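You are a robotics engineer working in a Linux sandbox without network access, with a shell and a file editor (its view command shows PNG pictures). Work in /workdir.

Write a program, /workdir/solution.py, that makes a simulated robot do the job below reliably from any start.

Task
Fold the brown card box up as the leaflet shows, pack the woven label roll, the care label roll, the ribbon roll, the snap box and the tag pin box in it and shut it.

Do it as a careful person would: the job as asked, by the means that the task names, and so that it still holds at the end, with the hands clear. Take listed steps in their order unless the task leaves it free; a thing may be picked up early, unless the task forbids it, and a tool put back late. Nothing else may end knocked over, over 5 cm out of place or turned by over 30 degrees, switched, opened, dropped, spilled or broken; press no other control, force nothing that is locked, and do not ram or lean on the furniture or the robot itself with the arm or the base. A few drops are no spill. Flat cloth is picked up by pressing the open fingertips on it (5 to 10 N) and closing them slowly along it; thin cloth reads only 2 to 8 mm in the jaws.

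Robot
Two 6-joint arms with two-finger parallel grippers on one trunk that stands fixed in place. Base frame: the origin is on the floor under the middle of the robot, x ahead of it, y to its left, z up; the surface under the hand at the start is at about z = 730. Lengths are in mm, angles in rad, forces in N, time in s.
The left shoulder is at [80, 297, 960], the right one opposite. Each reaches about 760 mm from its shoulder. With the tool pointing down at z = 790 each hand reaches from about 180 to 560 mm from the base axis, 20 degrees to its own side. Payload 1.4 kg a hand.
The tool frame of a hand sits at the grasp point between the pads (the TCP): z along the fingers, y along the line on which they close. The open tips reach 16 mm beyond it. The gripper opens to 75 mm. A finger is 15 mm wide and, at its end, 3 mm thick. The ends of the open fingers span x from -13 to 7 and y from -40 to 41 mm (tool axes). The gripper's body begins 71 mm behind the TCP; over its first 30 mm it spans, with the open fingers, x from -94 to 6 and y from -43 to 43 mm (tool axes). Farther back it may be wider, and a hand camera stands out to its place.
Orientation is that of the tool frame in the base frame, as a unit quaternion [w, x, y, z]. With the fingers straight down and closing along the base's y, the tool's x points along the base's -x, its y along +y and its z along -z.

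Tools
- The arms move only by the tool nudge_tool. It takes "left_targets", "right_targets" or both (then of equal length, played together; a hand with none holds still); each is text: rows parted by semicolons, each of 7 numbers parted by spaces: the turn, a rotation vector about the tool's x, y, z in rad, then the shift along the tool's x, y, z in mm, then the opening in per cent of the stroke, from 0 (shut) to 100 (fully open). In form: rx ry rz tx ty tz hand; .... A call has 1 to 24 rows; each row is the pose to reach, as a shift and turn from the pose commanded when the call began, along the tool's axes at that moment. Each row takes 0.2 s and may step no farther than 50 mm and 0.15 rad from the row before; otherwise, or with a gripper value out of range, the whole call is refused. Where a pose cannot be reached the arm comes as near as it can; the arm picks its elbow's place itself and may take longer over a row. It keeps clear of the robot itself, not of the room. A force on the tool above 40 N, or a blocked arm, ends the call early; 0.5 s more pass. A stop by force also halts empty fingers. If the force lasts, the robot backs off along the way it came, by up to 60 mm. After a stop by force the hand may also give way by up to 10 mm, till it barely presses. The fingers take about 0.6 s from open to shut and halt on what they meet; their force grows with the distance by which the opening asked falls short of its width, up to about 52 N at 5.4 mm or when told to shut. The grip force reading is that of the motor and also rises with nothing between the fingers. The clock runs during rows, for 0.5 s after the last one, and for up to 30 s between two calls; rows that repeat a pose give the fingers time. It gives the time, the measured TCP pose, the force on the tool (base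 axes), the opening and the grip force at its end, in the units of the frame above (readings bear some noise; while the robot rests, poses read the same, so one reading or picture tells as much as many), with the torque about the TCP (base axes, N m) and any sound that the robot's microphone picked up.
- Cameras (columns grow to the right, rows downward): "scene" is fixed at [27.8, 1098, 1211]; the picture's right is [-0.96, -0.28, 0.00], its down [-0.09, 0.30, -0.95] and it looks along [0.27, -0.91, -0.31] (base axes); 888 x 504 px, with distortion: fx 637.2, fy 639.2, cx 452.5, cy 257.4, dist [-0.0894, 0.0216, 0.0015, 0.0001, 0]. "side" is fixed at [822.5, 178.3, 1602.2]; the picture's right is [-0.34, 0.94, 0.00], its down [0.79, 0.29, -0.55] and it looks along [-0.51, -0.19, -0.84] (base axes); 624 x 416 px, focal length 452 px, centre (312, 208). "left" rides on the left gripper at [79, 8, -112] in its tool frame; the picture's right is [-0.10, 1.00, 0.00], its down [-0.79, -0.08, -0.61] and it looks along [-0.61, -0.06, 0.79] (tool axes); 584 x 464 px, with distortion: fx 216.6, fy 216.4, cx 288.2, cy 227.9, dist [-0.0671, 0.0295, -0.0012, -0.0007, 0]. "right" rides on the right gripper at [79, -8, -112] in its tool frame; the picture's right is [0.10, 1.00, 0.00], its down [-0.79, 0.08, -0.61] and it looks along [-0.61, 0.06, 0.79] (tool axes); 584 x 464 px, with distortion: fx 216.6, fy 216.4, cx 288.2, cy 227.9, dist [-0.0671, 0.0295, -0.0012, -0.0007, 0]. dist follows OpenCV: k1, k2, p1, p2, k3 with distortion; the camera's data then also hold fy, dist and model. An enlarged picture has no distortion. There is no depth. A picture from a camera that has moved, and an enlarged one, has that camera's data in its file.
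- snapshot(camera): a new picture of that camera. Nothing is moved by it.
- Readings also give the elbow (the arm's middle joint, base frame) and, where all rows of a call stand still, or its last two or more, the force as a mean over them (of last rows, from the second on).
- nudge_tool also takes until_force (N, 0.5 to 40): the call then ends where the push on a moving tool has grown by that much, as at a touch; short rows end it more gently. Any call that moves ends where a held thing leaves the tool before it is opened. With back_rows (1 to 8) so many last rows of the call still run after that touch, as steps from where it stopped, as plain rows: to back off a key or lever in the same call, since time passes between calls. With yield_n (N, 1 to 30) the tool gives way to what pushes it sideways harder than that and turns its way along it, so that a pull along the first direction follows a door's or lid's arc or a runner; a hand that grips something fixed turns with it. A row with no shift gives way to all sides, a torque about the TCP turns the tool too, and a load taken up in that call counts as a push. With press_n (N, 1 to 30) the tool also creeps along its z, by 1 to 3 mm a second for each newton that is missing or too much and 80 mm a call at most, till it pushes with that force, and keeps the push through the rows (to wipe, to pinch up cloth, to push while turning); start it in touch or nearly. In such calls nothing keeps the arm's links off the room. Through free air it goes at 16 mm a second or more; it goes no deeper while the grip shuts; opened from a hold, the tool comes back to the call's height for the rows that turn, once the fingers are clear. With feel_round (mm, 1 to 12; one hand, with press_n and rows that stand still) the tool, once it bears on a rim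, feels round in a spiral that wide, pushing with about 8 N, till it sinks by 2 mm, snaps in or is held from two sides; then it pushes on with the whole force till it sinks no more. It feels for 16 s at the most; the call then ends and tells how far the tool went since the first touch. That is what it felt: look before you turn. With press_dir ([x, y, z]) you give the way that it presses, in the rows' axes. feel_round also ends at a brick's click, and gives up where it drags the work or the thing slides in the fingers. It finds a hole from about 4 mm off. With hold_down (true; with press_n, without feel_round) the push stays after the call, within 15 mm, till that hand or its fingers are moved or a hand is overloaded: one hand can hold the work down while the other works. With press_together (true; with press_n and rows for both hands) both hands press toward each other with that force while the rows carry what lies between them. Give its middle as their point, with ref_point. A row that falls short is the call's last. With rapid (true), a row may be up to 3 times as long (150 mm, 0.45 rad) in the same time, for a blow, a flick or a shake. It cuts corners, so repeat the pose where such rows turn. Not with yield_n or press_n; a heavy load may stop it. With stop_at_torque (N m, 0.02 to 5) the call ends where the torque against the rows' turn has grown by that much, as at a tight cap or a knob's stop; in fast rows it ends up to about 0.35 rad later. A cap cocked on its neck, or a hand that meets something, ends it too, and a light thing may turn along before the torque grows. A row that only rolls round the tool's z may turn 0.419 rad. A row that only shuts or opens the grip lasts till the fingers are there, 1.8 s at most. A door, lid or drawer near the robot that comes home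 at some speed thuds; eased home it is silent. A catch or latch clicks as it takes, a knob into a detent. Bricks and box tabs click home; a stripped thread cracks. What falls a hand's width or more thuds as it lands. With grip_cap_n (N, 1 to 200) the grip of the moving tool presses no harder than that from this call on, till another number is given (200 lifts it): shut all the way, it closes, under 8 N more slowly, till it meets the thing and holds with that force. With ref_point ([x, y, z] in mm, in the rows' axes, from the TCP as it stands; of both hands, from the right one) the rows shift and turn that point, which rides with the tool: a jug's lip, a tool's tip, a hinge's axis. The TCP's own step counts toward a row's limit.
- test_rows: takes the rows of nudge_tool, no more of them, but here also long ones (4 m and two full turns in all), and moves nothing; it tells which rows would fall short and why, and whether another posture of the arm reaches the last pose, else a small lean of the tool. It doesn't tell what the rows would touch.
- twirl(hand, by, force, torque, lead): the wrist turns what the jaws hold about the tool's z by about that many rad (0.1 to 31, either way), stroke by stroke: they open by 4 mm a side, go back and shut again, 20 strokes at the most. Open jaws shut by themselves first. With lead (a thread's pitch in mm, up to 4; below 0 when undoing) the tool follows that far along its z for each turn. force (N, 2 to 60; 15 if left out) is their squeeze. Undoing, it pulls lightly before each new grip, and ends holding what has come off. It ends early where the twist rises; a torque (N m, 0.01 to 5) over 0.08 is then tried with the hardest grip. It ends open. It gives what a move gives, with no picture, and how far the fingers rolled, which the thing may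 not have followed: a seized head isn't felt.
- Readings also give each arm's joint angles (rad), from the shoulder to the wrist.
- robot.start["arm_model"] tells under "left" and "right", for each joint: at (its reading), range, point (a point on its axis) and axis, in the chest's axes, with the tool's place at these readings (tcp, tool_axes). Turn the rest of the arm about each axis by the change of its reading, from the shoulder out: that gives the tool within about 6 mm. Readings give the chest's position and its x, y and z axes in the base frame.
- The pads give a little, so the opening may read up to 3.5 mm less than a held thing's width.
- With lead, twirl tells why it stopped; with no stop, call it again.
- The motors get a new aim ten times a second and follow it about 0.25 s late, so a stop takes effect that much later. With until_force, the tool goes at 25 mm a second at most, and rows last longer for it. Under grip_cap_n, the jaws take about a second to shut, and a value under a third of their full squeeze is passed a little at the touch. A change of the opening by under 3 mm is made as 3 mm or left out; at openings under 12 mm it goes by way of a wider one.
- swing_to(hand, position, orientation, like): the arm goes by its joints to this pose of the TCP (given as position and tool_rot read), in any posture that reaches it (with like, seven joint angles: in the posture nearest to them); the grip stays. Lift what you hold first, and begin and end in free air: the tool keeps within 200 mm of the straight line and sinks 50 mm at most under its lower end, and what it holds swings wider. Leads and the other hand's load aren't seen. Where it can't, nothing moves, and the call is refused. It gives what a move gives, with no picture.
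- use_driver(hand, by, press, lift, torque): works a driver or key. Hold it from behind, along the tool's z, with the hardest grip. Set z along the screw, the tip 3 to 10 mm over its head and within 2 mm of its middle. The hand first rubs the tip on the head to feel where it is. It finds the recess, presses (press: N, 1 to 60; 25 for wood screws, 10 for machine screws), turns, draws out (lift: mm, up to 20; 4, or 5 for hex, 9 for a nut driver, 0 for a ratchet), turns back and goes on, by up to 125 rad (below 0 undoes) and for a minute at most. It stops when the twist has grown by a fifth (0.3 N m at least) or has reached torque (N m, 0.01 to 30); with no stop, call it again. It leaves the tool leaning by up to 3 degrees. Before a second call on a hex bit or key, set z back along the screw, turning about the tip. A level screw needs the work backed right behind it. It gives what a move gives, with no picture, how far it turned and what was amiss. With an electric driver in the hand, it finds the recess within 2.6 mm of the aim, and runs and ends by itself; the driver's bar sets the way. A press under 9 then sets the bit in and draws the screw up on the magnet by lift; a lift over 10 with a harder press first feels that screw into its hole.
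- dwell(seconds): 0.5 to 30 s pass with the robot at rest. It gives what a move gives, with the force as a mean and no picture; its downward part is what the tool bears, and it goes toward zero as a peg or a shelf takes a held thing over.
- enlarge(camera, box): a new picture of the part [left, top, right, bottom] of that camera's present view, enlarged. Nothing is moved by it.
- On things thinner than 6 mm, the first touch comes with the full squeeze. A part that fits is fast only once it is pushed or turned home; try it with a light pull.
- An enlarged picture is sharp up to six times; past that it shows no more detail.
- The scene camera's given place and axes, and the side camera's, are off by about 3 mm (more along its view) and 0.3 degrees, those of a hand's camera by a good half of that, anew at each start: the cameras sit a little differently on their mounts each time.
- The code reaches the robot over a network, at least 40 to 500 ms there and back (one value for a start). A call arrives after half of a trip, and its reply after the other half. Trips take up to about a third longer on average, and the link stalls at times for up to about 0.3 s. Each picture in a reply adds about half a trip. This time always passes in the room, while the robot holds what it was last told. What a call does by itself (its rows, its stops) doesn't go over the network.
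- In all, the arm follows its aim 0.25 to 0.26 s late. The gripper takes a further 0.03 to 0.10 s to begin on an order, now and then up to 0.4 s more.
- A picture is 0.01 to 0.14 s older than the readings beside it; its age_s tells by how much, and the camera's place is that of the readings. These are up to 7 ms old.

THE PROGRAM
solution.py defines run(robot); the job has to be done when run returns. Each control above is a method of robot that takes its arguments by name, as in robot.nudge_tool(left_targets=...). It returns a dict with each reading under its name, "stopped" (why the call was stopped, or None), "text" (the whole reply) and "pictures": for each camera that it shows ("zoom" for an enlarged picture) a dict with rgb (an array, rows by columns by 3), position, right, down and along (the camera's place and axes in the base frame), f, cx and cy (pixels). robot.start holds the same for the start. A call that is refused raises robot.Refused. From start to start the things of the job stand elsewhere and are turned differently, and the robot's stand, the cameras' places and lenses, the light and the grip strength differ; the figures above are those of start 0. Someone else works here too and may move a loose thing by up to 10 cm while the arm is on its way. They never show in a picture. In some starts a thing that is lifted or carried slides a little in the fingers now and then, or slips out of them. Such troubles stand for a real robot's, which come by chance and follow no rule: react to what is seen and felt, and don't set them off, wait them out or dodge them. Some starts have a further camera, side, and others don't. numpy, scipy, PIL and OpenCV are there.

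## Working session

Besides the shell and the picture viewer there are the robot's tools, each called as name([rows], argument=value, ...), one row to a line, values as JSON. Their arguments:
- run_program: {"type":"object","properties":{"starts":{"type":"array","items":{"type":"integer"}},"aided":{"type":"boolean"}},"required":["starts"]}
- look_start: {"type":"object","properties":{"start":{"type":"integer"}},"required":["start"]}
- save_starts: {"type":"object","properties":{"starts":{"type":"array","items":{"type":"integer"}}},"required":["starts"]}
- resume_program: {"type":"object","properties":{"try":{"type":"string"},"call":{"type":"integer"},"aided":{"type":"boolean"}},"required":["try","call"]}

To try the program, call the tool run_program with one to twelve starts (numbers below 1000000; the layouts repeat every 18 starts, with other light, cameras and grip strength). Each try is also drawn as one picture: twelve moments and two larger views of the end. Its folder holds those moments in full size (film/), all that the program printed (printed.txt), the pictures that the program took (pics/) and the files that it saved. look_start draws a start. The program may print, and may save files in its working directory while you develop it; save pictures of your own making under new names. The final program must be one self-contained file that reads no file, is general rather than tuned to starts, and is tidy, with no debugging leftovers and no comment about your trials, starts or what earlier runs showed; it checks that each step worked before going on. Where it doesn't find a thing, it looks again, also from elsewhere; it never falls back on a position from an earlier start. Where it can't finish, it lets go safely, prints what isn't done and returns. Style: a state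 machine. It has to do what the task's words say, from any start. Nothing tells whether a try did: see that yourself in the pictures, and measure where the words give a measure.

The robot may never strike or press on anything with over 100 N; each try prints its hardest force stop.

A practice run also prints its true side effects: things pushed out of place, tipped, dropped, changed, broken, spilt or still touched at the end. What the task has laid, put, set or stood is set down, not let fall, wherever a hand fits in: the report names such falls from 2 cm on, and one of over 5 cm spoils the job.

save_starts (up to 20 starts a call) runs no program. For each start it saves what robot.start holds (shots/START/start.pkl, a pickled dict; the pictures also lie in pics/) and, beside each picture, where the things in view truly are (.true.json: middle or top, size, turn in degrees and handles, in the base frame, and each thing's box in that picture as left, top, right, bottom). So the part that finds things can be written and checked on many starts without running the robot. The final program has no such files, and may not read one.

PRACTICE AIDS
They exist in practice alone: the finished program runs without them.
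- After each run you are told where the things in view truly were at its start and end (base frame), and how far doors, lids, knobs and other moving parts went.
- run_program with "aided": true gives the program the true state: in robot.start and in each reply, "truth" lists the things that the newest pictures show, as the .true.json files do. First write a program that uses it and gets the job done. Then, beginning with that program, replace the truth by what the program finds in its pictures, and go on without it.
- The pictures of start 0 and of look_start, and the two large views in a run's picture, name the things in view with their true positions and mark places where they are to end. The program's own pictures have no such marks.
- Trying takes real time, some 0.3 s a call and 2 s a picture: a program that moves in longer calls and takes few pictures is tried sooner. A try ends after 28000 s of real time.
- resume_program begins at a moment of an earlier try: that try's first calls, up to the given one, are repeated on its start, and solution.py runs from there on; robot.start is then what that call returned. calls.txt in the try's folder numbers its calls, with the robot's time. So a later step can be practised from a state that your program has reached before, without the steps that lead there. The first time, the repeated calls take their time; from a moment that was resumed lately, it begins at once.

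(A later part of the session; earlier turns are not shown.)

```bash
cd /workdir; cat dev/kin.py; cat dev/core.py
```

```text
import numpy as np
from scipy.spatial.transform import Rotation as Rot
SGN={'left':-1.0,'right':1.0}
LO=np.array([-2.583,-1.536,0.035,-1.536,0.035,-2.059]);HI=np.array([3.019,2.059,3.054,1.536,3.107,2.059])
def Rx(a): c,s=np.cos(a),np.sin(a); return np.array([[1,0,0],[0,c,-s],[0,s,c]])
def Ry(a): c,s=np.cos(a),np.sin(a); return np.array([[c,0,s],[0,1,0],[-s,0,c]])
def Rz(a): c,s=np.cos(a),np.sin(a); return np.array([[c,-s,0],[s,c,0],[0,0,1]])
def T_(R=np.eye(3),p=(0,0,0)):
    T=np.eye(4);T[:3,:3]=R;T[:3,3]=p;return T
def inv(T): return T_(T[:3,:3].T,-T[:3,:3].T@T[:3,3])
DOWN=np.diag([-1.,1,-1])
def chain(h,q):
    s=SGN[h];Z=Rz(s*q[0]);b=np.array([60,-s*300,960.])
    sh=b+Z@[20,0,0];el=sh+Z@Ry(q[1])@[0,0,264];w4=el+Z@Ry(q[1]+q[2]-0.24)@[0,0,252.24]
    R0=Z@Ry(q[1]+q[2]+q[3]);W=w4+R0@[0,0,74]
    R=R0@Rx(s*(q[4]-np.pi/2))@Rz(s*q[5]);p=W+R@[44,0,166.3]
    pts=[b,sh,el,w4,W,W];ax=[np.array([0,0,s]),Z[:,1],Z[:,1],Z[:,1],s*R0[:,0],s*R[:,2]]
    return T_(R,p),np.array(pts),np.array(ax)
def fk(h,q): return chain(h,q)[0]
def jac(h,q):
    T,P,A=chain(h,q); return np.r_[np.cross(A,T[:3,3]-P).T,A.T]
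def ik(h,T):
    s=SGN[h];R=T[:3,:3];W=T[:3,3]-R@[44,0,166.3]-[60,-s*300,960.]
    yaw=np.arctan2(W[1],W[0]);M=Rz(-yaw)@R;z=M[:,2]
    pit=np.arctan2(z[0],z[2]); pit=(pit+np.pi/4)%(2*np.pi)-np.pi/4
    a5=-np.arcsin(np.clip(z[1],-1,1));N=Rx(-a5)@Ry(-pit)@M;a6=np.arctan2(N[1,0],N[0,0])
    r=np.hypot(W[0],W[1])-20-74*np.sin(pit);hh=W[2]-74*np.cos(pit)
    c=(r*r+hh*hh-264**2-252.24**2)/(2*264*252.24)
    if abs(c)>1: return None
    e=np.arccos(c);q1=np.arctan2(r,hh)-np.arctan2(252.24*np.sin(e),264+252.24*c);q2=e+0.24
    return np.array([s*yaw,q1,q2,pit-q1-q2,np.pi/2+s*a5,s*a6])
def margin(q): return -9 if q is None else min((q-LO).min(),(HI-q).min())
def readT(r,h):
    w=r[h+'_tool_rot'];return T_(Rot.from_quat([w[1],w[2],w[3],w[0]]).as_matrix(),r[h+'_position'])
def readq(r,h): return np.delete(np.array(r[h+'_joint angles']),2)
def quat(R): x=Rot.from_matrix(R).as_quat(); return [float(x[3]),float(x[0]),float(x[1]),float(x[2])]
def rv(R): return Rot.from_matrix(R).as_rotvec()
def vr(v): return Rot.from_rotvec(v).as_matrix()
def interp(A,B,t): return T_(A[:3,:3]@vr(t*rv(A[:3,:3].T@B[:3,:3])),A[:3,3]+t*(B[:3,3]-A[:3,3]))
def rowtext(C,Ts,g):
    out=[]
    for i,T in enumerate(Ts):
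        D=inv(C)@T; out.append(' '.join('%.5f'%v for v in rv(D[:3,:3]))+' '+' '.join('%.2f'%v for v in D[:3,3])+' %.1f'%(g[i] if np.ndim(g) else g))
    return '; '.join(out)
import pickle,time
from vis import *
HANDS=('left','right');OTHER={'left':'right','right':'left'}
TABLE=730.0
HINGES=NAMES[1:]
FRICTION=np.array([7.3,6.5,6.5,14,13.5,13])*1e-3
LOADFRICTION=np.array([2.3,2.3,2.4,10,12,10])*1e-3
BIAS=np.array([0,-2,-4.5,0,1,1])*1e-3
STIFF=np.array([80,80,80,10,10,10.])
SAG=np.array([0,8,0,25,25,10])*1e-3
def unit(v): v=np.asarray(v,float); return v/np.linalg.norm(v)
class Belief:
    """Gaussian estimate of arm errors, camera errors, box pose and crease angles."""
    def __init__(s,start):
        blocks=[('stand',[.004,.015,.004,2,2,3],0),('scene',[.005]*3+[3]*3,0),('side',[.005]*3+[3]*3,0),('box',[100,100,1],0),('lift',[.002,.002,.3],0),('ang',[.3]*14,0)]
        for h in HANDS: blocks+=[('off'+h,[.012,.015,.015,.03,.035,.025],0),('mount'+h,[.003]*3+[1.5]*3,0),('slack'+h,[.002,.002,.002,.005,.005,.005],0)]
        s.ix={};sd=[]
        for n,d,_ in blocks: s.ix[n]=np.arange(len(sd),len(sd)+len(d));sd+=d
        s.sd0=np.array(sd,float);s.x=np.zeros(len(sd));s.P=np.diag(s.sd0**2)
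        s.mount={h:inv(readT(start,h))@camT(start['pictures'][h]) for h in HANDS}
        s.seen={h:None for h in HANDS}
    def reset(s,i,val,sd):
        i=np.atleast_1d(i);s.x[i]=val;s.P[i,:]=0;s.P[:,i]=0;s.P[i,i]=np.square(sd)
    def loosen(s,i,sd): i=np.atleast_1d(i);s.P[i,i]+=np.square(sd)
    def ai(s,n): return s.ix['ang'][HINGES.index(n)]
    def setang(s,n,a,sd): s.reset(s.ai(n),a,sd)
    def ang(s,x=None): return dict(zip(HINGES,(s.x if x is None else x)[s.ix['ang']]))
    def box(s,x=None,flat=True):
        x=s.x if x is None else x;b=x[s.ix['box']];T=T_(Rz(b[2]),[b[0],b[1],TABLE+1.5])
        if flat: return T
        l=x[s.ix['lift']];return T@T_(vr([l[0],l[1],0]),[0,0,l[2]])
    def stand(s,x): P=T_(p=[60,0,960]);return P@expT(x[s.ix['stand']])@inv(P)
    def dq(s,h,q,x,slack):
        T,P,A=chain(h,q);c=(P[4]+T[:3,3])/2
        return x[s.ix['off'+h]]+SAG*(np.cross(c-P,[0,0,-1.])*A).sum(1)/300+(x[s.ix['slack'+h]] if slack else 0)
    def hand(s,h,q,x=None,slack=False):
        x=s.x if x is None else x
        return s.stand(x)@fk(h,q+s.dq(h,q,x,slack))
    def motor(s,h,T):
        q=ik(h,inv(s.stand(s.x))@T)
        return None if q is None else q-s.dq(h,q,s.x,False)
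    def cam(s,p,x=None):
        x=s.x if x is None else x;c=p['camera']
        if c in HANDS: return s.hand(c,p['q'],x,True)@s.mount[c]@expT(x[s.ix['mount'+c]])
        return camT(p)@expT(x[s.ix[c]])
    def take(s,p,c):
        p=dict(p);p['camera']=c
        if c in HANDS:
            p['q']=ik(c,camT(p)@inv(s.mount[c]))
            if s.seen[c] is None or np.abs(p['q']-s.seen[c]).max()>.004:
                i=s.ix['slack'+c];s.reset(i,0,s.sd0[i])
            s.seen[c]=p['q']
        return p
    def view(s,p,x=None): return inv(s.cam(p,x))@s.box(x,False)
    def jacobian(s,p,x,k,P,n):
        V=s.view(p,x);ang=s.ang(x);F=frames(ang);Xb=place(F,k,P);X=app(V,Xb);u=proj(p,X)
        G=np.stack([((proj(p,X+.05*e)-u)*n).sum(1)/.05 for e in np.eye(3)],1)
        J=np.zeros((len(k),len(x)));c=p['camera'];Vi=inv(V);Gt=np.c_[np.cross(X,G),G]
        for b in ['box','lift']+(['stand','off'+c,'mount'+c,'slack'+c] if c in HANDS else [c]):
            for i in s.ix[b]:
                y=x.copy();y[i]+=1e-5;D=s.view(p,y)@Vi
                J[:,i]=Gt@np.r_[D[2,1],D[0,2],D[1,0],D[:3,3]]/1e-5
        Gb=G@V[:3,:3]
        for j,nm in enumerate(HINGES):
            m=np.isin(k,MOVES[nm])
            if m.any():
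                _,pt,ax,_=PANELS[nm];a=F[nm][:3,:3]@np.r_[ax,0];o=app(F[nm],[*pt,0])
                J[m,s.ix['ang'][j]]=(np.cross(a,Xb[m]-o)*Gb[m]).sum(1)*np.pi/180
        return u,J
    def fit(s,pics,Ls=(30,20,13,8,5,4,3),x0=None,commit=True):
        for p in pics: prep(p)
        x=(s.x if x0 is None else x0).copy();I0=np.linalg.inv(s.P);A=I0;good=tot=0
        for L in Ls:
            obs=[];tot=0
            for p in pics:
                k,P,u,nr,wt=silhouette(p,s.view(p,x),s.ang(x))
                if len(k)<6: continue
                d,ok,vis=search(p,u,nr,L);tot+=vis.sum()
                if ok.sum()>3: obs.append((p,k[ok],P[ok],nr[ok],(u+nr*d[:,None])[ok],wt[ok]))
            for it in range(2):
                A=I0.copy();g=I0@(x-s.x);good=0
                for p,k,P,n,tg,wt in obs:
                    u,J=s.jacobian(p,x,k,P,n);r=((u-tg)*n).sum(1);r0=r.copy();dx=np.zeros(len(x))
                    sc=max(.8,L/(2.5+2*it));w=wt/(1+(r/sc)**2)**2/(sc*sc*4)
                    A+=J.T@(J*w[:,None]);g+=J.T@(w*r);good+=(np.abs(r)<1.5).sum()
                x=x-np.linalg.solve(A,g)
        if commit: s.x=x;P=np.linalg.inv(A);s.P=(P+P.T)/2
        return good/max(tot,1),good,x
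def _moves():
    M={}
    for n in NAMES:
        a=n
        while a!='floor': M.setdefault(a,[]).append(NAMES.index(n));a=PANELS[a][0]
    return M
MOVES=_moves()

def gravity(h,q):
    T,P,A=chain(h,q);G=np.zeros(6)
    for c,m,n in zip([(P[1]+P[2])/2,(P[2]+P[3])/2,(P[3]+P[4])/2,app(T,[-30,0,-105])],(1.3,1.0,.45,.9),(2,3,4,6)):
        G[:n]+=(np.cross(c-P[:n],[0,0,-9.81*m])*A[:n]).sum(1)/1000
    return G
def wrench(f): return np.zeros(6) if f is None else np.r_[f,np.zeros(6-len(f))]
class Short(Exception): pass
class Rig:
    def __init__(s,robot,state=None):
        s.robot=robot;s.r=robot.start;s.log=[]
        if state is None:
            s.B=Belief(robot.start);s.cmd={h:readT(s.r,h) for h in HANDS};s.grip={h:100. for h in HANDS}
            s.sgn={h:np.zeros(6) for h in HANDS};s.des={h:s.q(h) for h in HANDS};s.push={h:np.zeros(3) for h in HANDS};s.n=0
        else: s.__dict__.update(state)
    def save(s,name):
        pickle.dump({k:v for k,v in s.__dict__.items() if k not in('robot','r','log')},open(name+'.pkl','wb'));print('SAVED',name,'call',s.n)
    def call(s,f,**k):
        s.n+=1;r=getattr(s.robot,f)(**k)
        if 'left_position' in r: s.r=r
        return r
    def q(s,h):
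        q=ik(h,readT(s.r,h));q0=readq(s.r,h)
        return q if q is not None and np.abs(q-q0).max()<.004 else q0
    def pose(s,h): return s.B.hand(h,s.q(h))
    def aim(s,h): return s.B.hand(h,s.des[h])
    def pic(s,c): return s.B.take(s.call('snapshot',camera=c)['pictures'][c],c)
    def zoom(s,c,box): return s.B.take(s.call('enlarge',camera=c,box=[int(v) for v in box])['pictures']['zoom'],c)
    def send(s,poses,grips,**kw):
        n=len(next(iter(poses.values())));rows={h:[] for h in poses};gs={h:[] for h in poses};prev={h:s.cmd[h] for h in poses}
        for i in range(n):
            m=1
            for h in poses:
                D=inv(prev[h])@poses[h][i];m=max(m,int(np.ceil(max(np.linalg.norm(D[:3,3])/49,np.linalg.norm(rv(D[:3,:3]))/.147))))
            for h in poses:
                rows[h]+=[interp(prev[h],poses[h][i],(j+1)/m) for j in range(m)];gs[h]+=[grips[h][i]]*m;prev[h]=poses[h][i]
        n=len(next(iter(rows.values())));nc=-(-n//24);cut=[round(n*i/nc) for i in range(nc+1)]
        for a,b in zip(cut,cut[1:]):
            r=s.call('nudge_tool',**{h+'_targets':rowtext(s.cmd[h],rows[h][a:b],gs[h][a:b]) for h in rows},**kw)
            for h in rows: s.cmd[h]=rows[h][b-1];s.grip[h]=gs[h][b-1]
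            odd=[l for l in r['text'].split('\n') if not l.startswith(('stops so far','left_','right_','t:','chest','left joints','right joints'))]
            if odd: print('   !',s.n,odd)
            if r['stopped']:
                for h in rows: s.cmd[h]=readT(r,h);s.des[h]=s.q(h);s.push[h]=np.zeros(6);s.sgn[h]=np.zeros(6)
            if r['stopped'] or any('out of reach' in k for k in r): raise Short(str(odd))
        return r
    def command(s,h,q,push,most=.24):
        w=wrench(push);J=jac(h,q);tau=J[:3].T@w[:3]/1000+J[3:].T@w[3:]
        tau*=min(1,most/max(1e-9,np.abs(tau/STIFF).max()))
        qc=q+(FRICTION+LOADFRICTION*np.abs(tau-gravity(h,q)))*s.sgn[h]+BIAS+tau/STIFF
        return fk(h,np.clip(qc,LO+.002,HI-.002))
    def play(s,paths,hold=0,**kw):
        """paths: hand -> list of (motor angles, push, grip)"""
        n=max(len(p) for p in paths.values())+hold;poses={};grips={}
        for h,p in paths.items():
            p=p+[p[-1]]*(n-len(p));poses[h]=[];grips[h]=[];prev=s.des[h]
            for i,(q,f,g) in enumerate(p):
                s.sgn[h]=np.clip(s.sgn[h]+(q-prev)/.003,-1,1);prev=q
                poses[h].append(s.command(h,q,f,.17 if i==n-1 else .26));grips[h].append(g)
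            s.des[h]=prev;s.push[h]=f
        return s.send(poses,grips,**kw)
    def line(s,h,way,speed=150,turn=.6):
        """way: list of T or (T,push[,grip]); straight legs"""
        out=[];A=s.aim(h);f0=wrench(s.push[h]);g=s.grip[h]
        for w in way:
            w=w if isinstance(w,tuple) else (w,)
            T=w[0];f=wrench(w[1] if len(w)>1 else None);g=w[2] if len(w)>2 else g
            D=inv(A)@T;n=int(max(1,np.ceil(max(np.linalg.norm(D[:3,3])/speed*5,np.linalg.norm(rv(D[:3,:3]))/turn*5,np.linalg.norm(f-f0)/7)-1e-6)))
            for i in range(n):
                q=s.B.motor(h,interp(A,T,(i+1)/n))
                if margin(q)<0: raise Short('%s unreachable %s %s'%(h,T[:3,3].round(),q))
                out.append((q,f0+(f-f0)*(i+1)/n,g))
            A=T;f0=f
        return out
    def move(s,h,way,speed=150,turn=.6,hold=0,**kw): return s.play({h:s.line(h,way,speed,turn)},hold,**kw)
    def joints(s,h,T,grip=None):
        q1=s.B.motor(h,T);q0=s.des[h]
        if margin(q1)<0: raise Short('%s unreachable %s %s'%(h,T[:3,3].round(),q1))
        D=inv(fk(h,q0))@fk(h,q1)
        n=int(np.ceil(max(1,np.abs(q1-q0).max()/.12,np.linalg.norm(D[:3,3])/40,np.linalg.norm(rv(D[:3,:3]))/.12)))
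        return [(q0+(q1-q0)*(i+1)/n,np.zeros(3),s.grip[h] if grip is None else grip) for i in range(n)]
    def settle(s,h,tol=1.5,tries=3):
        extra=np.zeros(6)
        for i in range(tries):
            q=s.q(h);e=s.des[h]-q;err=np.linalg.norm(jac(h,q)[:3]@e)
            if err<tol: break
            sg=np.clip(e/.003,-1,1);extra=np.where(sg*s.sgn[h]>.5,extra+.8*e,0);s.sgn[h]=sg
            s.send({h:[s.command(h,s.des[h]+extra,s.push[h])]*2},{h:[s.grip[h]]*2})
        return np.linalg.norm((s.aim(h)-s.pose(h))[:3,3])
def tool(tip,z,x):
    """pose with the fingertips at tip, pointing along z, tool x nearest to x"""
    z=unit(z);x=unit(np.asarray(x,float)-z*(z@np.asarray(x,float)));return T_(np.stack([x,np.cross(z,x),z],1),np.asarray(tip,float)-16*z)
def tip(T): return T[:3,3]+16*T[:3,2]
def truth(r):
    o={}
    for t in r.get('truth') or []:
        n=t['name']
        if n[15:] in TRUE: o[TRUE[n[15:]]]=t['now']
        elif n=='brown card box': o['box']=t['centre']+[t['yaw'],t['tilt']]
    return o
def initbox(g):
    T=boxT(g.robot.start['truth']);g.B.reset(g.B.ix['box'],[T[0,3],T[1,3],np.arctan2(T[1,0],T[0,0])],[3,3,.02])
```

```bash
cd /workdir; cat dev/vis.py; cat dev/xp.py; cat solution.py; cat dev/dry.py
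```

```text
import cv2,numpy as np
from kin import *
TH=3.0
def mir(P): return [(-x,y) for x,y in P]
_side=[(96.5,-63.5),(141.7,-63.5),(141.7,63.5),(96.5,63.5)]
_fe=[(99.5,-63.3),(99.5,-122),(129.5,-122),(139.7,-102),(139.7,-63.3)]
_be=[(139.7,63.3),(139.7,95),(129.5,115.5),(99.5,115.5),(99.5,63.3)]
_wing=[(92.5,117.7),(99,118.5),(107,124),(115,133),(122,144),(129,158),(129,213.5),(92.5,227.7)]
# name: parent, hinge point, hinge axis, outline
PANELS={
 'floor':(None,None,None,[(-96.5,-66.5),(96.5,-66.5),(96.5,66.5),(-96.5,66.5)]),
 'sideR':('floor',(96.5,0),(0,-1),_side),'sideL':('floor',(-96.5,0),(0,1),mir(_side)[::-1]),
 'earFR':('sideR',(0,-63.3),(-1,0),_fe),'earFL':('sideL',(0,-63.3),(-1,0),mir(_fe)[::-1]),
 'earBR':('sideR',(0,63.3),(1,0),_be),'earBL':('sideL',(0,63.3),(1,0),mir(_be)[::-1]),
 'front':('floor',(0,-66.5),(-1,0),[(-98,-111.5),(98,-111.5),(98,-72),(96.5,-66.5),(-96.5,-66.5),(-98,-72)]),
 'top':('front',(0,-111.5),(-1,0),[(-93.5,-118.2),(93.5,-118.2),(93.5,-111.5),(-93.5,-111.5)]),
 'inner':('top',(0,-118.2),(-1,0),[(-93.5,-118.2),(-91,-162),(-71,-162),(-69,-165),(-37.5,-165),(-35,-162),(35,-162),(37.5,-165),(69,-165),(71,-162),(91,-162),(93.5,-118.2)]),
 'back':('floor',(0,66.5),(1,0),[(-96.5,66.5),(96.5,66.5),(96.5,111.6),(-96.5,111.6)]),
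 'lid':('back',(0,111.6),(1,0),[(-92.5,111.6),(92.5,111.6),(92.5,234.6),(-92.5,234.6)]),
 'wingR':('lid',(92.5,0),(0,-1),_wing),'wingL':('lid',(-92.5,0),(0,1),mir(_wing)[::-1]),
 'flap':('lid',(0,234.6),(1,0),[(-87,234.6),(87,234.6),(75.5,271.3),(-75.5,271.3)]),
}
NAMES=list(PANELS)
TRUE={'right side':'sideR','left side':'sideL','right front ear':'earFR','left front ear':'earFL','right back ear':'earBR','left back ear':'earBL','front wall':'front','wall top':'top','inner wall':'inner','back wall':'back','lid':'lid','right lid wing':'wingR','left lid wing':'wingL','lid flap':'flap'}
def frames(ang):
    F={}
    for n,(par,p,a,_) in PANELS.items():
        if par is None: F[n]=np.eye(4);continue
        R=vr(np.r_[a,0]*np.radians(ang.get(n,0.)));c=np.r_[p,0.]
        F[n]=F[par]@T_(R,c-R@c)
    return F
def app(T,P): return np.asarray(P)@T[:3,:3].T+T[:3,3]
def camT(p): 
    R=np.stack([p['right'],p['down'],p['along']],1);u,_,v=np.linalg.svd(R);return T_(u@v,p['position'])
def proj(p,X):
    z=np.maximum(X[...,2],1e-3);x=X[...,0]/z;y=X[...,1]/z
    if 'dist' in p:
        k1,k2,p1,p2,k3=p['dist'];r2=np.minimum(x*x+y*y,9);g=1+r2*(k1+r2*(k2+r2*k3))
        x,y=x*g+2*p1*x*y+p2*(r2+2*x*x),y*g+p1*(r2+2*y*y)+2*p2*x*y
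    return np.stack([x*p['f']+p['cx'],y*p.get('fy',p['f'])+p['cy']],-1)
def rays(p,uv):
    uv=np.asarray(uv,float).reshape(-1,1,2);K=np.array([[p['f'],0,p['cx']],[0,p.get('fy',p['f']),p['cy']],[0,0,1]])
    x=cv2.undistortPointsIter(uv,K,np.array(p.get('dist',[0]*5),float),None,None,(3,30,1e-6)).reshape(-1,2)
    return np.c_[x,np.ones(len(x))]
def boxT(truth):
    b=[t for t in truth if t['name']=='brown card box'][0]
    return T_(Rz(np.radians(b['yaw'])),np.array(b['centre'])+[0,0,.5])
def draw(p,Tcb,ang,im=None,col=(0,255,0),s=1,z=1.5):
    im=cv2.resize(p['rgb'][...,::-1].copy(),None,fx=s,fy=s,interpolation=cv2.INTER_CUBIC) if im is None else im
    F=frames(ang)
    for n,(_,_,_,P) in PANELS.items():
        P=np.array(P,float);Q=np.concatenate([np.linspace(a,b,8) for a,b in zip(P,np.roll(P,-1,0))])
        X=app(Tcb@F[n],np.c_[Q,np.full(len(Q),z)]);u=(proj(p,X)+.5)*s-.5
        ok=(X[:,2]>10)&(np.abs(u).max(1)<5000)&(np.hypot(X[:,0],X[:,1])<2.2*X[:,2])
        for i in range(len(u)-1):
            if ok[i] and ok[i+1]: cv2.line(im,tuple((u[i]*16).astype(int).tolist()),tuple((u[i+1]*16).astype(int).tolist()),col,1,cv2.LINE_AA,4)
    return im
def loadpic(f):
    import json
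    p=json.load(open(f[:-4]+'.json'));p['rgb']=cv2.imread(f)[...,::-1].copy();return p

def chroma(rgb,blur=0.7):
    f=cv2.GaussianBlur(rgb.astype(np.float32),(0,0),blur)+2
    a=np.log(f[...,0]/f[...,1]);b=np.log(f[...,1]/f[...,2]);v=f.mean(2)
    return a,b,v
def greypoint(a,b,v):
    m=(v>70)&(v<245)
    H,ea,eb=np.histogram2d(a[m][::3],b[m][::3],bins=50,range=[[-.25,.25],[-.25,.25]])
    H=cv2.GaussianBlur(H,(0,0),1.5);i,j=np.unravel_index(H.argmax(),H.shape)
    return ea[i]+.005,eb[j]+.005
def cardmap(rgb,blur=0.7):
    a,b,v=chroma(rgb,blur);g=greypoint(a,b,v);a=a-g[0];b=b-g[1]
    t=(a*.165+b*.255)/.0923;d=(a*.255-b*.165)/.304
    return np.clip(t,0,1)*np.exp(-(d/.11)**4)*np.clip((2.4-t)*2,0,1),t,v

def _samples(step=5.0):
    S=[]
    for k,n in enumerate(NAMES):
        P=np.array(PANELS[n][3],float)
        area=np.sum(P[:,0]*np.roll(P[:,1],-1)-P[:,1]*np.roll(P[:,0],-1))
        for a,b in zip(P,np.roll(P,-1,0)):
            L=np.linalg.norm(b-a);e=(b-a)/L;m=max(1,int(round(L/step)))
            if L<4: continue
            for t in (np.arange(m)+.5)/m: S.append([k,*(a+t*(b-a)),*e,*(np.sign(area)*np.array([e[1],-e[0]]))])
    return np.array(S)
SAMP=_samples()
def clipnear(X,z0=15):
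    out=[]
    for a,b in zip(X,np.roll(X,-1,0)):
        if a[2]>=z0: out.append(a)
        if (a[2]>=z0)!=(b[2]>=z0): out.append(a+(b-a)*(z0-a[2])/(b[2]-a[2]))
    return np.array(out)
def polypix(p,X):
    X=clipnear(X)
    if len(X)<3: return None
    t=np.arange(10)[None,:,None]/10
    X=(X[:,None]*(1-t)+np.roll(X,-1,0)[:,None]*t).reshape(-1,3)
    return np.clip(proj(p,X),-4000,4000)
def rendermask(p,Tcb,F):
    M=np.zeros(p['rgb'].shape[:2],np.uint8)
    for n in NAMES:
        P=np.array(PANELS[n][3],float)
        for z in (-1.5,1.5):
            u=polypix(p,app(Tcb@F[n],np.c_[P,np.full(len(P),z)]))
            if u is not None: cv2.fillPoly(M,[(u*8).round().astype(np.int32)],1,shift=3)
    return M
def samp(im,u,border=0):
    u=np.asarray(u,np.float32);sh=u.shape[:-1];u=u.reshape(len(u),-1,2)
    return cv2.remap(im,u[...,0].copy(),u[...,1].copy(),cv2.INTER_LINEAR,borderMode=cv2.BORDER_CONSTANT,borderValue=border).reshape(sh)
def place(F,k,P):
    M=np.array([F[n] for n in NAMES])[k]
    return np.einsum('nij,nj->ni',M[:,:3,:3],P)+M[:,:3,3]
def prep(p):
    if 'card' in p: return
    c,t,v=cardmap(p['rgb']);p['card']=c;p['v']=v
    vm=np.median(v[c>.8]) if (c>.8).sum()>200 else np.median(v)
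    dark=((v<.62*vm)&(c<.5)).astype(np.uint8)
    dark=cv2.dilate(cv2.morphologyEx(dark,cv2.MORPH_OPEN,np.ones((5,5),np.uint8)),np.ones((7,7),np.uint8))
    p['free']=(1-dark).astype(np.float32)
def silhouette(p,Tcb,ang):
    F=frames(ang);k=SAMP[:,0].astype(int);n=len(k)
    mk=lambda xy,z:app(Tcb,place(F,k,np.c_[xy,np.full(n,z)]))
    X=mk(SAMP[:,1:3],0);u=proj(p,X)
    e=proj(p,mk(SAMP[:,1:3]+SAMP[:,3:5],0))-u;le=np.linalg.norm(e,axis=1)+1e-9;nr=np.c_[e[:,1],-e[:,0]]/le[:,None]
    nr*=np.where(((proj(p,mk(SAMP[:,1:3]+SAMP[:,5:7],0))-u)*nr).sum(1)<0,-1,1)[:,None]
    z=np.where(((proj(p,mk(SAMP[:,1:3],1.5))-u)*nr).sum(1)>0,1.5,-1.5)
    P=np.c_[SAMP[:,1:3],z];u=proj(p,app(Tcb,place(F,k,P)))
    H,W=p['rgb'].shape[:2];M=rendermask(p,Tcb,F).astype(np.float32)
    ok=(X[:,2]>20)&(u[:,0]>3)&(u[:,0]<W-4)&(u[:,1]>3)&(u[:,1]<H-4)&(np.hypot(X[:,0],X[:,1])<2.3*X[:,2])
    ok&=samp(M,u[:,None]+nr[:,None]*np.array([2.5,4,6])[None,:,None]).max(1)<.3
    return k[ok],P[ok],u[ok],nr[ok],np.clip(le[ok]*5/4,.2,1)
def search(p,u,nr,L):
    w=4;s=np.arange(-L-w,L+w+.01,.5);U=u[:,None]+nr[:,None]*s[None,:,None]
    c=samp(p['card'],U);fr=samp(p['free'],U)
    m=2*w;ker=np.r_[np.linspace(.4,1,m),0,-np.linspace(1,.4,m)];ker/=ker[:m].sum()
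    sc=cv2.filter2D(c,-1,ker[None].astype(np.float32))[:,m:-m];fr=cv2.erode(fr,np.ones((1,2*m+1),np.uint8))[:,m:-m];s=s[m:-m]
    sc=sc*(fr>.9);j=(sc*(1-.3*(s/L)**2)).argmax(1);i=np.arange(len(u));best=sc[i,j]
    jj=np.clip(j,1,len(s)-2);a,b,c_=sc[i,jj-1],sc[i,jj],sc[i,jj+1]
    d=s[jj]+.5*np.clip(.5*(a-c_)/np.minimum(a-2*b+c_,-1e-6),-1,1)
    return d,(best>.4)&(j==jj),fr[:,len(s)//2]>.9
def expT(x): return T_(vr(x[:3]),x[3:6])
def fitcam(p,Tcb0,ang,sig=(.06,8),Ls=(35,25,16,10,6,4,3),piv=(0,-15,145)):
    """camera correction only"""
    prep(p);x=np.zeros(6);Pv=T_(p=piv);W=np.r_[[1/sig[0]]*3,[1/sig[1]]*3]
    Tx=lambda x:Pv@inv(expT(x))@inv(Pv)@Tcb0
    F=frames(ang);q=0;cov=np.eye(6)
    for L in Ls:
        k,P,u,nr,wt=silhouette(p,Tx(x),ang)
        if len(k)<10: return Tx(x),0,0,cov
        d,ok,vis=search(p,u,nr,L);tg=u+nr*d[:,None];X=place(F,k,P)[ok];n=nr[ok];tg=tg[ok]
        f=lambda x:((proj(p,app(Tx(x),X))-tg)*n).sum(1)
        for it in range(4):
            r=f(x);J=np.stack([(f(x+np.eye(6)[i]*h)-r)/h for i,h in enumerate([1e-4]*3+[1e-2]*3)],1)
            sc=max(.7,L/(3+it));w=wt[ok]/(1+(r/sc)**2)**2/(sc*sc*4)
            A=J.T@(J*w[:,None])+np.diag(W*W);x=x-np.linalg.solve(A,J.T@(w*r)+W*W*x)
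        cov=np.linalg.inv(A);r=f(x)
    return Tx(x),(np.abs(r)<1.2).sum()/max(1,vis.sum()),(np.abs(r)<1.2).sum(),cov
from core import *
np.set_printoptions(precision=1,suppress=True,linewidth=200)
def calib(g):
    B=g.B;initbox(g)
    for c in ('scene','left','right','side'): B.fit([B.take(g.robot.start['pictures'][c],c)])
    c=B.box()[:3,3]
    for h in HANDS:
        s=-SGN[h];o=OTHER[h]
        g.play({o:g.joints(o,tool([300,-s*330,900],[0,0,-1],[-1,0,0]),0)})
        for p,z,x in [([20,s*60,110],[0,0,-1],[-1,0,0]),([60,s*20,80],[.3,-.4*s,-1],[-1,.6*s,0]),([20,-20*s,70],[.4,0,-1],[-.5,s,0])]:
            g.play({h:g.joints(h,tool(c+p,z,x),0)},hold=1);B.fit([g.pic(h)])
    g.play({'right':g.joints('right',tool([300,-330,900],[0,0,-1],[-1,0,0]),0)})
def bt(g,p,z,x): return g.B.box()@tool(p,z,x)
def bv(g,v): return g.B.box()[:3,:3]@np.asarray(v,float)
def btip(g,h): return app(inv(g.B.box()),tip(g.pose(h)))
def peek(g,tag='',cam='side',at=(0,0,20),w=330,hs=HANDS):
    p=g.robot.start['pictures'].get(cam) if not hasattr(g,'cams') else g.cams[cam]
    X=app(inv(camT(p))@g.B.box(),[at]);u=proj(p,X)[0];r=w/2*p['f']/X[0,2];H,W=p['rgb'].shape[:2]
    z=g.call('enlarge',camera=cam,box=[int(max(0,u[0]-r)),int(max(0,u[1]-r/1.5)),int(min(W-1,u[0]+r)),int(min(H-1,u[1]+r/1.5))])
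    t=truth(z);g.k=getattr(g,'k',0)+1
    im=z['pictures']['zoom']['rgb'][...,::-1].copy();cv2.imwrite('k%02d_%s.jpg'%(g.k,tag),cv2.convertScaleAbs(im,alpha=1.15))
    print(g.k,tag,{k:v for k,v in t.items() if k=='box' or abs(v)>1.5},*[(h[0],btip(g,h).round(1).tolist(),g.r[h+'_contact_force']) for h in hs])
    return t
def begin(robot,f=None):
    g=Rig(robot,pickle.load(open(f,'rb')) if f else None)
    if not f: g.cams={c:dict(p) for c,p in robot.start['pictures'].items()}
    g.k=0
    return g
def pad(g,p,z,n,w,sx=1):
    """pose whose finger has its inner tip edge at p (box frame), pad facing n; w opening mm; sx picks the roll"""
    z=unit(z);n=unit(np.asarray(n,float)-z*(z@np.asarray(n,float)));y=sx*n
    return g.B.box()@T_(np.stack([np.cross(y,z),y,z],1),np.asarray(p,float)+n*w/2-16*z)
def padtip(g,h,sx=1):
    return app(inv(g.B.box())@g.pose(h),[0,-sx*g.r[h+'_gripper_width']/2,16])
def hpeek(g,h,tag,box=(150,130,430,330)):
    z=g.call('enlarge',camera=h,box=list(box));g.k+=1;t=truth(z)
    cv2.imwrite('k%02d_%s.jpg'%(g.k,tag),cv2.convertScaleAbs(z['pictures']['zoom']['rgb'][...,::-1].copy(),alpha=1.15));return t
def at(T,p,f):
    """wrench about the TCP of T for force f applied at base point p"""
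    return np.r_[f,np.cross((np.asarray(p)-T[:3,3])/1000,f)]
def bp(g,p): return app(g.B.box(),p)
def show(g,h,tag,pic=False,cam=None):
    if cam: t=peek(g,tag,cam=cam,hs=[h]);return t
    if pic: t=hpeek(g,h,tag,(110,110,450,360))
    else: t=truth(g.call('enlarge',camera='side',box=[150,100,620,400]))
    r=g.r;old=getattr(g,'old',{});g.old=t
    print(tag,{k:v for k,v in t.items() if k not in old or np.abs(np.subtract(v,old[k])).max()>.4},padtip(g,h,1).round(1),padtip(g,h,-1).round(1),r[h+'_contact_force'],r[h+'_gripper_width'],r[h+'_grip_force'])
    return t
def sync(g,t):
    b=t['box'];g.B.reset(g.B.ix['box'],[b[0],b[1],np.radians(b[3])],[1,1,.01])
    for k,v in t.items():
        if k!='box': g.B.setang(k,v,1)


def foldup(g,h,h0,u,L,sx,lat=0,over=20,cycles=7,name='',F=27,cap=14,tm=18,until=200):
    u=np.r_[u,0.];v=np.cross([0,0,1.],u);h0=np.r_[h0,0.]
    def P(d,t,w,f=0,gr=None,z=1.5,sh=0):
        t=np.radians(t);p=h0-d*u+[0,0,z];T=pad(g,p,np.sin(t)*u+lat*v-[0,0,np.cos(t)],u,w,sx)
        return (T,at(T,bp(g,p+sh*w*u),[0,0,-f]),w/.75 if gr is None else gr)
    def width(d,t,e):
        for a in np.radians(np.arange(0,130)):
            x,z=d+L*np.cos(a),L*np.sin(a)-3;c,s=np.cos(np.radians(t)),np.sin(np.radians(t))
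            if z*c-x*s>=e: return x*c+z*s
        return d
    a0=0;w0=75;t0=-2.3
    for c in range(cycles):
        hz=L*np.cos(np.radians(a0));d=min(28,75-hz-7);last=a0>=38
        if c==0: g.play({h:g.joints(h,P(d,t0,w0,z=60)[0],w0/.75)})
        g.move(h,[P(d,t0,w0,z=10)],speed=60)
        g.move(h,[P(d,t0,w0)]+[P(d,t0,w0,F,sh=.1)]*2+[P(d,t0,d+hz,F,0,sh=.1)]*5,speed=40,grip_cap_n=cap);show(g,h,'pinch%d'%c)
        e=L*np.sin(np.radians(a0));t=over if last else tm;d=g.r[h+'_gripper_width']-hz
        way=[P(d,x,width(d,x,e),F,0) for x in np.linspace(t0,t,9)[1:]];way+=way[-1:]*2
        if last: way+=[P(d,t,d*np.cos(np.radians(t))+3,F,0)]*7
        w=55 if last else 75;f=way[-1]
        g.move(h,way+[(f[0],f[1],w/.75),(f[0],f[1]/2,w/.75),P(d,t,w,5),P(d,t,w,z=8)],turn=.3,speed=60)
        if last: g.move(h,[P(d+10,t,55,z=60)])
        t=show(g,h,'rest%d'%c);a0=t.get(name,a0+20);sync(g,t)
        if last or a0<1 or a0>until: break
    return t
import sys;sys.path.insert(0,'/workdir/dev')
from xp import *
def run(robot):
    g=begin(robot,'/workdir/runs/023_start4/c1.pkl');h='left';L=45.2
    H=lambda z,f=0:(bt(g,[35,45,z],[-.3,-.5,-1],[1,1,0]),bv(g,[-f,0,0])+[0,0,-22*(z<3)],0)
    def P(x,z,f=0,fz=0):
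        p=[x,-35,z];T=pad(g,p,[.12,.2,-1],[1,0,0],75,1)
        return (T,at(T,bp(g,p),bv(g,[f,0,fz])),100)
    g.move(h,[P(-152,40)],speed=60)
    g.play({'right':g.joints('right',H(40)[0],0)})
    g.move('right',[H(4),H(1.5)],speed=60)
    g.move(h,[P(-150,8),P(-150,0,0,-1)],speed=40,hold=1);show(g,h,'down')
    g.play({h:g.line(h,[P(-142,0,6)],speed=30),'right':g.line('right',[H(1.5,3)])},hold=1);show(g,h,'touch')
    for a0,a1 in ((10,20),(20,30),(30,45),(45,60),(60,75),(75,90),(90,105)):
        way=[]
        for a in np.radians(np.arange(a0+5,a1+1,5)):
            way.append(P(-96.5-L*np.cos(a)-1.5*np.sin(a),L*np.sin(min(a,1.2))-8,6,2*np.cos(a)))
        g.move(h,way,speed=30);show(g,h,'a%d'%a1);print('     ',ik(h,g.cmd[h])-g.q(h)>9 if 0 else ((ik(h,g.cmd[h])-g.q(h))*1000).round(),g.r['right_contact_force'])
    g.move(h,[P(-140,40)],speed=60);show(g,h,'rel')
    g.save('s1')
"""dry run: python3 dev/dry.py START  (kinematics only, no physics, no fits)"""
import sys,os,json,glob,runpy,pickle
sys.path.insert(0,'/workdir/dev')
import core
from core import *
class Fake:
    class Refused(Exception): pass
    def __init__(s,n):
        s.start=pickle.load(open(f'/workdir/shots/{n}/start.pkl','rb'))
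        s.start['truth']=sum([json.load(open(f))['things'] for f in glob.glob(f'/workdir/shots/{n}/pics/*.true.json')],[])
        s.T={h:readT(s.start,h) for h in HANDS};s.g={h:75 for h in HANDS};s.t=0
    def rep(s):
        r={'stopped':None,'text':'t: 0','t':s.t,'truth':s.start['truth'],'pictures':{}}
        for h in HANDS:
            q=ik(h,s.T[h]);q=np.zeros(6) if q is None else q
            r.update({h+'_position':s.T[h][:3,3].tolist(),h+'_tool_rot':quat(s.T[h][:3,:3]),h+'_joint angles':np.insert(q,2,0).tolist(),h+'_contact_force':[0,0,0],h+'_ft_torque':[0,0,0],h+'_grip_force':0,h+'_gripper_width':s.g[h]})
        return r
    def nudge_tool(s,**k):
        for h in HANDS:
            if h+'_targets' in k:
                R=[np.array(x.split(),float) for x in k[h+'_targets'].split(';')];assert len(R)<=24
                s.T[h]=s.T[h]@expT(R[-1][:6]);s.g[h]=R[-1][6]*.75 or max(3,s.g[h]-8)
        return s.rep()
    def dwell(s,**k): return s.rep()
    def test_rows(s,**k): return {'text':''}
    def snapshot(s,camera): return {'pictures':{camera:dict(s.start['pictures'][camera])},'truth':s.start['truth']}
    def enlarge(s,camera,box): return {'pictures':{'zoom':dict(s.start['pictures'][camera])},'truth':s.start['truth']}
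core.Belief.fit=lambda s,*a,**k:(1,100,s.x)
_cmd=core.Rig.command
core.Rig.command=lambda s,h,q,push,most=0:fk(h,q)
core.Rig.settle=lambda s,*a,**k:0
os.makedirs('/tmp/dry',exist_ok=True);os.chdir('/tmp/dry')
import io,contextlib
f=Fake(int(sys.argv[1]));o=io.StringIO()
_init=core.Rig.__init__
def init(s,robot,state=None):
    _init(s,robot,state)
    if state: f.T=dict(s.cmd);s.r=f.rep()
core.Rig.__init__=init
try:
    with contextlib.redirect_stdout(o): runpy.run_path('/workdir/solution.py')['run'](f)
    print('dry ok')
except Exception:
    import traceback;print(o.getvalue()[-300:]);print(''.join(traceback.format_exc().splitlines(True)[-14:]))
```

```bash
cd /workdir; ls runs | tail -5; ls runs/026_start4; ls v | head -50; tail -30 runs/026_start4/printed.txt
```

```text
022_start4
023_start4
024_start4
025_start4
026_start4
calls.txt
film
film.png
pics
printed.txt
s1.pkl
solution.py
a.png
b.png
down {'box': [379.0, 28.0, 731.0, 178.0, 0], 'earBR': 0.5, 'sideR': 0.1, 'lid': -0.1} [-147.4  -37.2    1.4] [-73.6 -38.5  10.7] [-2.8, 2.2, 4.8] 74.4 0.0
touch {} [-137.8  -34.4    2.6] [-63.5 -36.   12.9] [9.1, -0.7, 0.0] 75.0 1.6
a20 {'sideL': 21.0} [-135.2  -34.4   12.1] [-60.9 -36.   22. ] [10.1, -1.0, -1.4] 75.0 1.6
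      [ 28. -18.  24. 142. -48. -13.] [-2.8, -0.8, 24.5]
a30 {'sideL': 30.7} [-131.6  -34.9   19.2] [-57.3 -36.4  29.1] [11.8, -1.5, -1.9] 75.0 2.1
      [ 29. -15.  19. 144. -47. -12.] [-3.1, -1.2, 25.1]
a45 {'sideL': 40.4} [-127.6  -35.    25.6] [-53.2 -36.2  35.5] [10.2, -0.4, -1.7] 75.0 1.6
      [ 30. -28.  38. 105. -45. -14.] [-3.0, -1.1, 26.1]
a60 {'sideL': 57.8} [-118.8  -35.1   33.6] [-44.4 -36.6  43.5] [9.8, 0.2, -0.3] 75.0 1.6
      [ 31. -26.  44.  83. -43.  -9.] [-2.2, -0.5, 24.9]
a75 {'sideL': 81.6, 'inner': -0.0} [-101.   -33.9   37.4] [-26.9 -35.9  48.4] [7.8, 0.2, 0.7] 75.0 1.4
      [ 25. -11.  30.  74. -38.  -8.] [-2.7, -0.9, 25.1]
a90 {'sideL': 105.6} [-85.9 -33.5  35.9] [-11.9 -36.   47.6] [6.4, -0.4, 0.8] 75.0 1.9
      [ 24.  -8.  26.  72. -30.  -2.] [-3.0, -1.2, 24.1]
a105 {'sideL': 134.1, 'earBL': -0.2} [-71.1 -34.1  28.7] [  2.9 -36.4  41. ] [8.1, -0.8, 0.0] 75.0 2.2
      [ 21. -15.  17.  86. -29.  -6.] [-2.9, -1.9, 24.9]
rel {'sideL': 69.6, 'lid': -0.1} [-143.5  -33.1   44.2] [-69.3 -34.8  52.1] [-5.0, 1.5, 1.1] 74.7 0.2
SAVED s1 call 46
```

View /workdir/start0/pics/000_side.png

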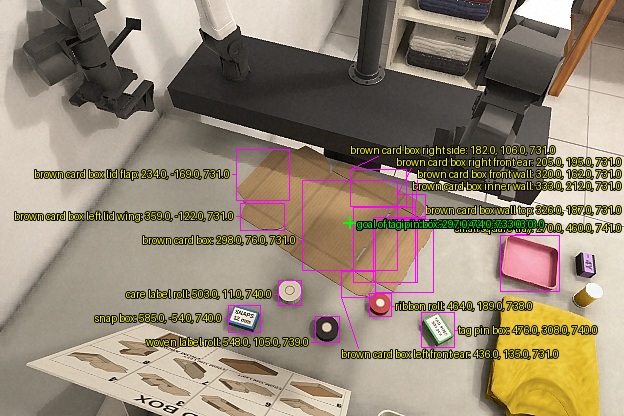

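```bash
cd /workdir; cat dev/selfcoll_fit.py; ls runs/00[1-4]*/ | head -60; python3 - <<'E'
import json,glob
for n in range(18):
    T={}
    for f in glob.glob(f'shots/{n}/pics/*.true.json'):
        for t in json.load(open(f))['things']:
            if not t['name'].startswith('brown card box '): T[t['name']]=t
    print(n,' '.join('%s(%d,%d)'%(k.split()[0][:5]+k.split()[-1][:1],*(v.get('centre') or v.get('top'))[:2]) for k,v in sorted(T.items())))
E
```

```text
import pickle,sys,re,collections;sys.path.insert(0,'dev')
from kin import *
from scipy.optimize import least_squares
np.set_printoptions(precision=0,suppress=True,linewidth=200)
L=pickle.load(open('runs/010_start15/log.pkl','rb'))
AA=[];BB=[];free=[]
for h,S,E,To,t in L:
    m=re.findall(r'row (\d): ([^;]*); short by ([\d.]+) mm and ([\d.]+) rad',t)
    if not m: free.append((h,E,To));continue
    if len(m)==1 and m[0][0]=='3' and t.startswith(h):
        d=E[:3,3]-S[:3,3];T=E.copy();T[:3,3]-=d/np.linalg.norm(d)*float(m[0][2])
        if 'other arm' in m[0][1]: AA.append((h,T,To))
        elif 'body' in m[0][1]: BB.append((h,T))
print(len(AA),len(BB),len(free),collections.Counter(x for _,_,_,_,t in L for x in re.findall(r'row \d: ([^;]*);',t)))
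TOOL=[('tip',[0,0,11],5),('f',[-3,0,0],9),('f',[-8,0,-14],13),('f',[-8,0,-32],15),('f',[-30,0,-28],14),('f2',[-8,0,-48],18),('f2',[-40,0,-48],20),('f2',[-74,0,-52],18)]+\
 [('body',[x,y,-70],20) for x in(-78,-55,-32,-8) for y in(-24,0,24)]+[('mot',[-44,0,z],30) for z in(-100,-120,-140,-166,-185)]+[('cam',[88,0,-122],18)]+[('stalk',[x,0,-122],8) for x in(0,18,36,54,70)]
def sph(h,T):
    q=ik(h,T)
    if q is None: return None
    _,P,A=chain(h,q);x0=SGN[h]*A[4]
    C=[T[:3,:3]@p+T[:3,3] for _,p,_ in TOOL]+[P[4]-x0*a for a in(30,45,65)]+[P[3]-x0*a for a in (0,)]+[P[3]+A[3]*a for a in(-20,20)]+[(P[3]+P[4])/2-x0*40]+[P[2]+(P[3]-P[2])*a for a in np.linspace(0,.9,9)]
    return np.array(C)
G=[n for n,_,_ in TOOL]+['j5']*3+['j4']*3+['l4']+['fore']*9;R=np.array([r for _,_,r in TOOL]+[30]*3+[32]*3+[25]+[32]*9,float)
names=sorted(set(G));gi=np.array([names.index(g) for g in G])
D=[]
for h,T,To in AA:
    a=sph(h,T);b=sph('left' if h=='right' else 'right',To)
    if a is not None: D.append(np.linalg.norm(a[:,None]-b[None],axis=2)-R[:,None]-R[None])
D=np.array(D);st=collections.defaultdict(list)
for d in D:
    i,j=np.unravel_index(d.argmin(),d.shape);st[tuple(sorted((G[i],G[j])))].append(d.min())
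for k,v in sorted(st.items()): print(k,len(v),np.percentile(v,[0,25,50,75,100]))
print('body')
st=collections.defaultdict(list)
for h,T in BB:
    a=sph(h,T)
    if a is None: continue
    i=(a[:-9,0]-R[:-9]).argmin();st[G[i]].append((a[i,0]-R[i],a[i,1],a[i,2]))
for k,v in st.items():
    v=np.array(v);v=v[v[:,2].argsort()];print(k,len(v));print(v[::max(1,len(v)//28)].T)
runs/002_start3/:
calls.txt
film
film.png
pics
printed.txt
solution.py

runs/003_start4/:
calls.txt
film
film.png
pics
printed.txt
solution.py

runs/004_start2/:
calls.txt
film
film.png
log.pkl
pics
printed.txt
solution.py
0 brownb(298,76) carer(503,11) ribbor(464,189) smallt(270,460) snapb(585,-54) tagb(476,308) wovenr(548,105)
1 brownb(360,204) carer(565,-11) ribbor(514,71) snapb(567,251) tagb(640,373) wovenr(483,-118)
2 brownb(383,56) carer(672,-25) ribbor(595,93) snapb(587,339) tagb(645,163) wovenr(649,-163)
3 brownb(426,-85) carer(639,-140) ribbor(678,53) snapb(488,138) spareb(335,472) tagb(638,-40) threar(415,470) wovenr(621,-258)
4 brownb(379,28) carer(602,-163) ribbor(576,24) snapb(693,242) tagb(600,123) wovenr(491,-284)
5 brownb(327,156) carer(504,-13) ribbor(549,77) snapb(524,168) tagb(537,280) wovenr(448,-174)
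6 brownb(326,84) carer(425,-132) ribbor(533,-12) snapb(551,72) tagb(546,266) wovenr(503,-228)
7 brownb(428,-28) carer(599,-294) ribbor(630,-89) snapb(524,220) tagb(632,-18) wovenr(641,102)
8 brownb(393,201) carer(549,33) ribbor(640,119) smallt(320,510) snapb(622,363) tagb(557,140) wovenr(548,-100)
9 brownb(417,162) carer(659,0) ribbor(518,-154) snapb(638,89) tagb(667,269) wovenr(667,-96)
10 brownb(418,-44) carer(598,-217) ribbor(644,24) smallt(420,360) snapb(565,168) tagb(660,167) wovenr(628,-319)
11 brownb(371,11) carer(623,-112) ribbor(588,33) snapb(656,255) tagb(681,131) wovenr(589,-211)
12 brownb(439,-25) carer(714,-290) ribbor(704,-82) snapb(688,78) tagb(585,214) wovenr(709,-210)
13 brownb(278,-134) carer(538,-352) ribbor(423,27) smallt(270,360) snapb(470,-67) spareb(235,472) tagb(499,50) threar(315,470) wovenr(571,-136)
14 brownb(438,231) carer(673,-36) ribbor(642,33) snapb(622,107) tagb(629,394) wovenr(520,-42)
15 brownb(483,127) carer(622,-61) ribbor(673,123) snapb(687,231) tagb(679,311) wovenr(568,-239)
16 brownb(380,-93) carer(660,-175) foldet(585,354) ribbor(645,-274) smallt(370,310) snapb(578,-12) spareb(335,422) tagb(659,33) threar(415,420) wovenr(539,-385)
17 brownb(355,145) carer(530,-44) ribbor(609,67) smallt(320,460) snapb(645,278) tagb(503,312) wovenr(613,-75)
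```

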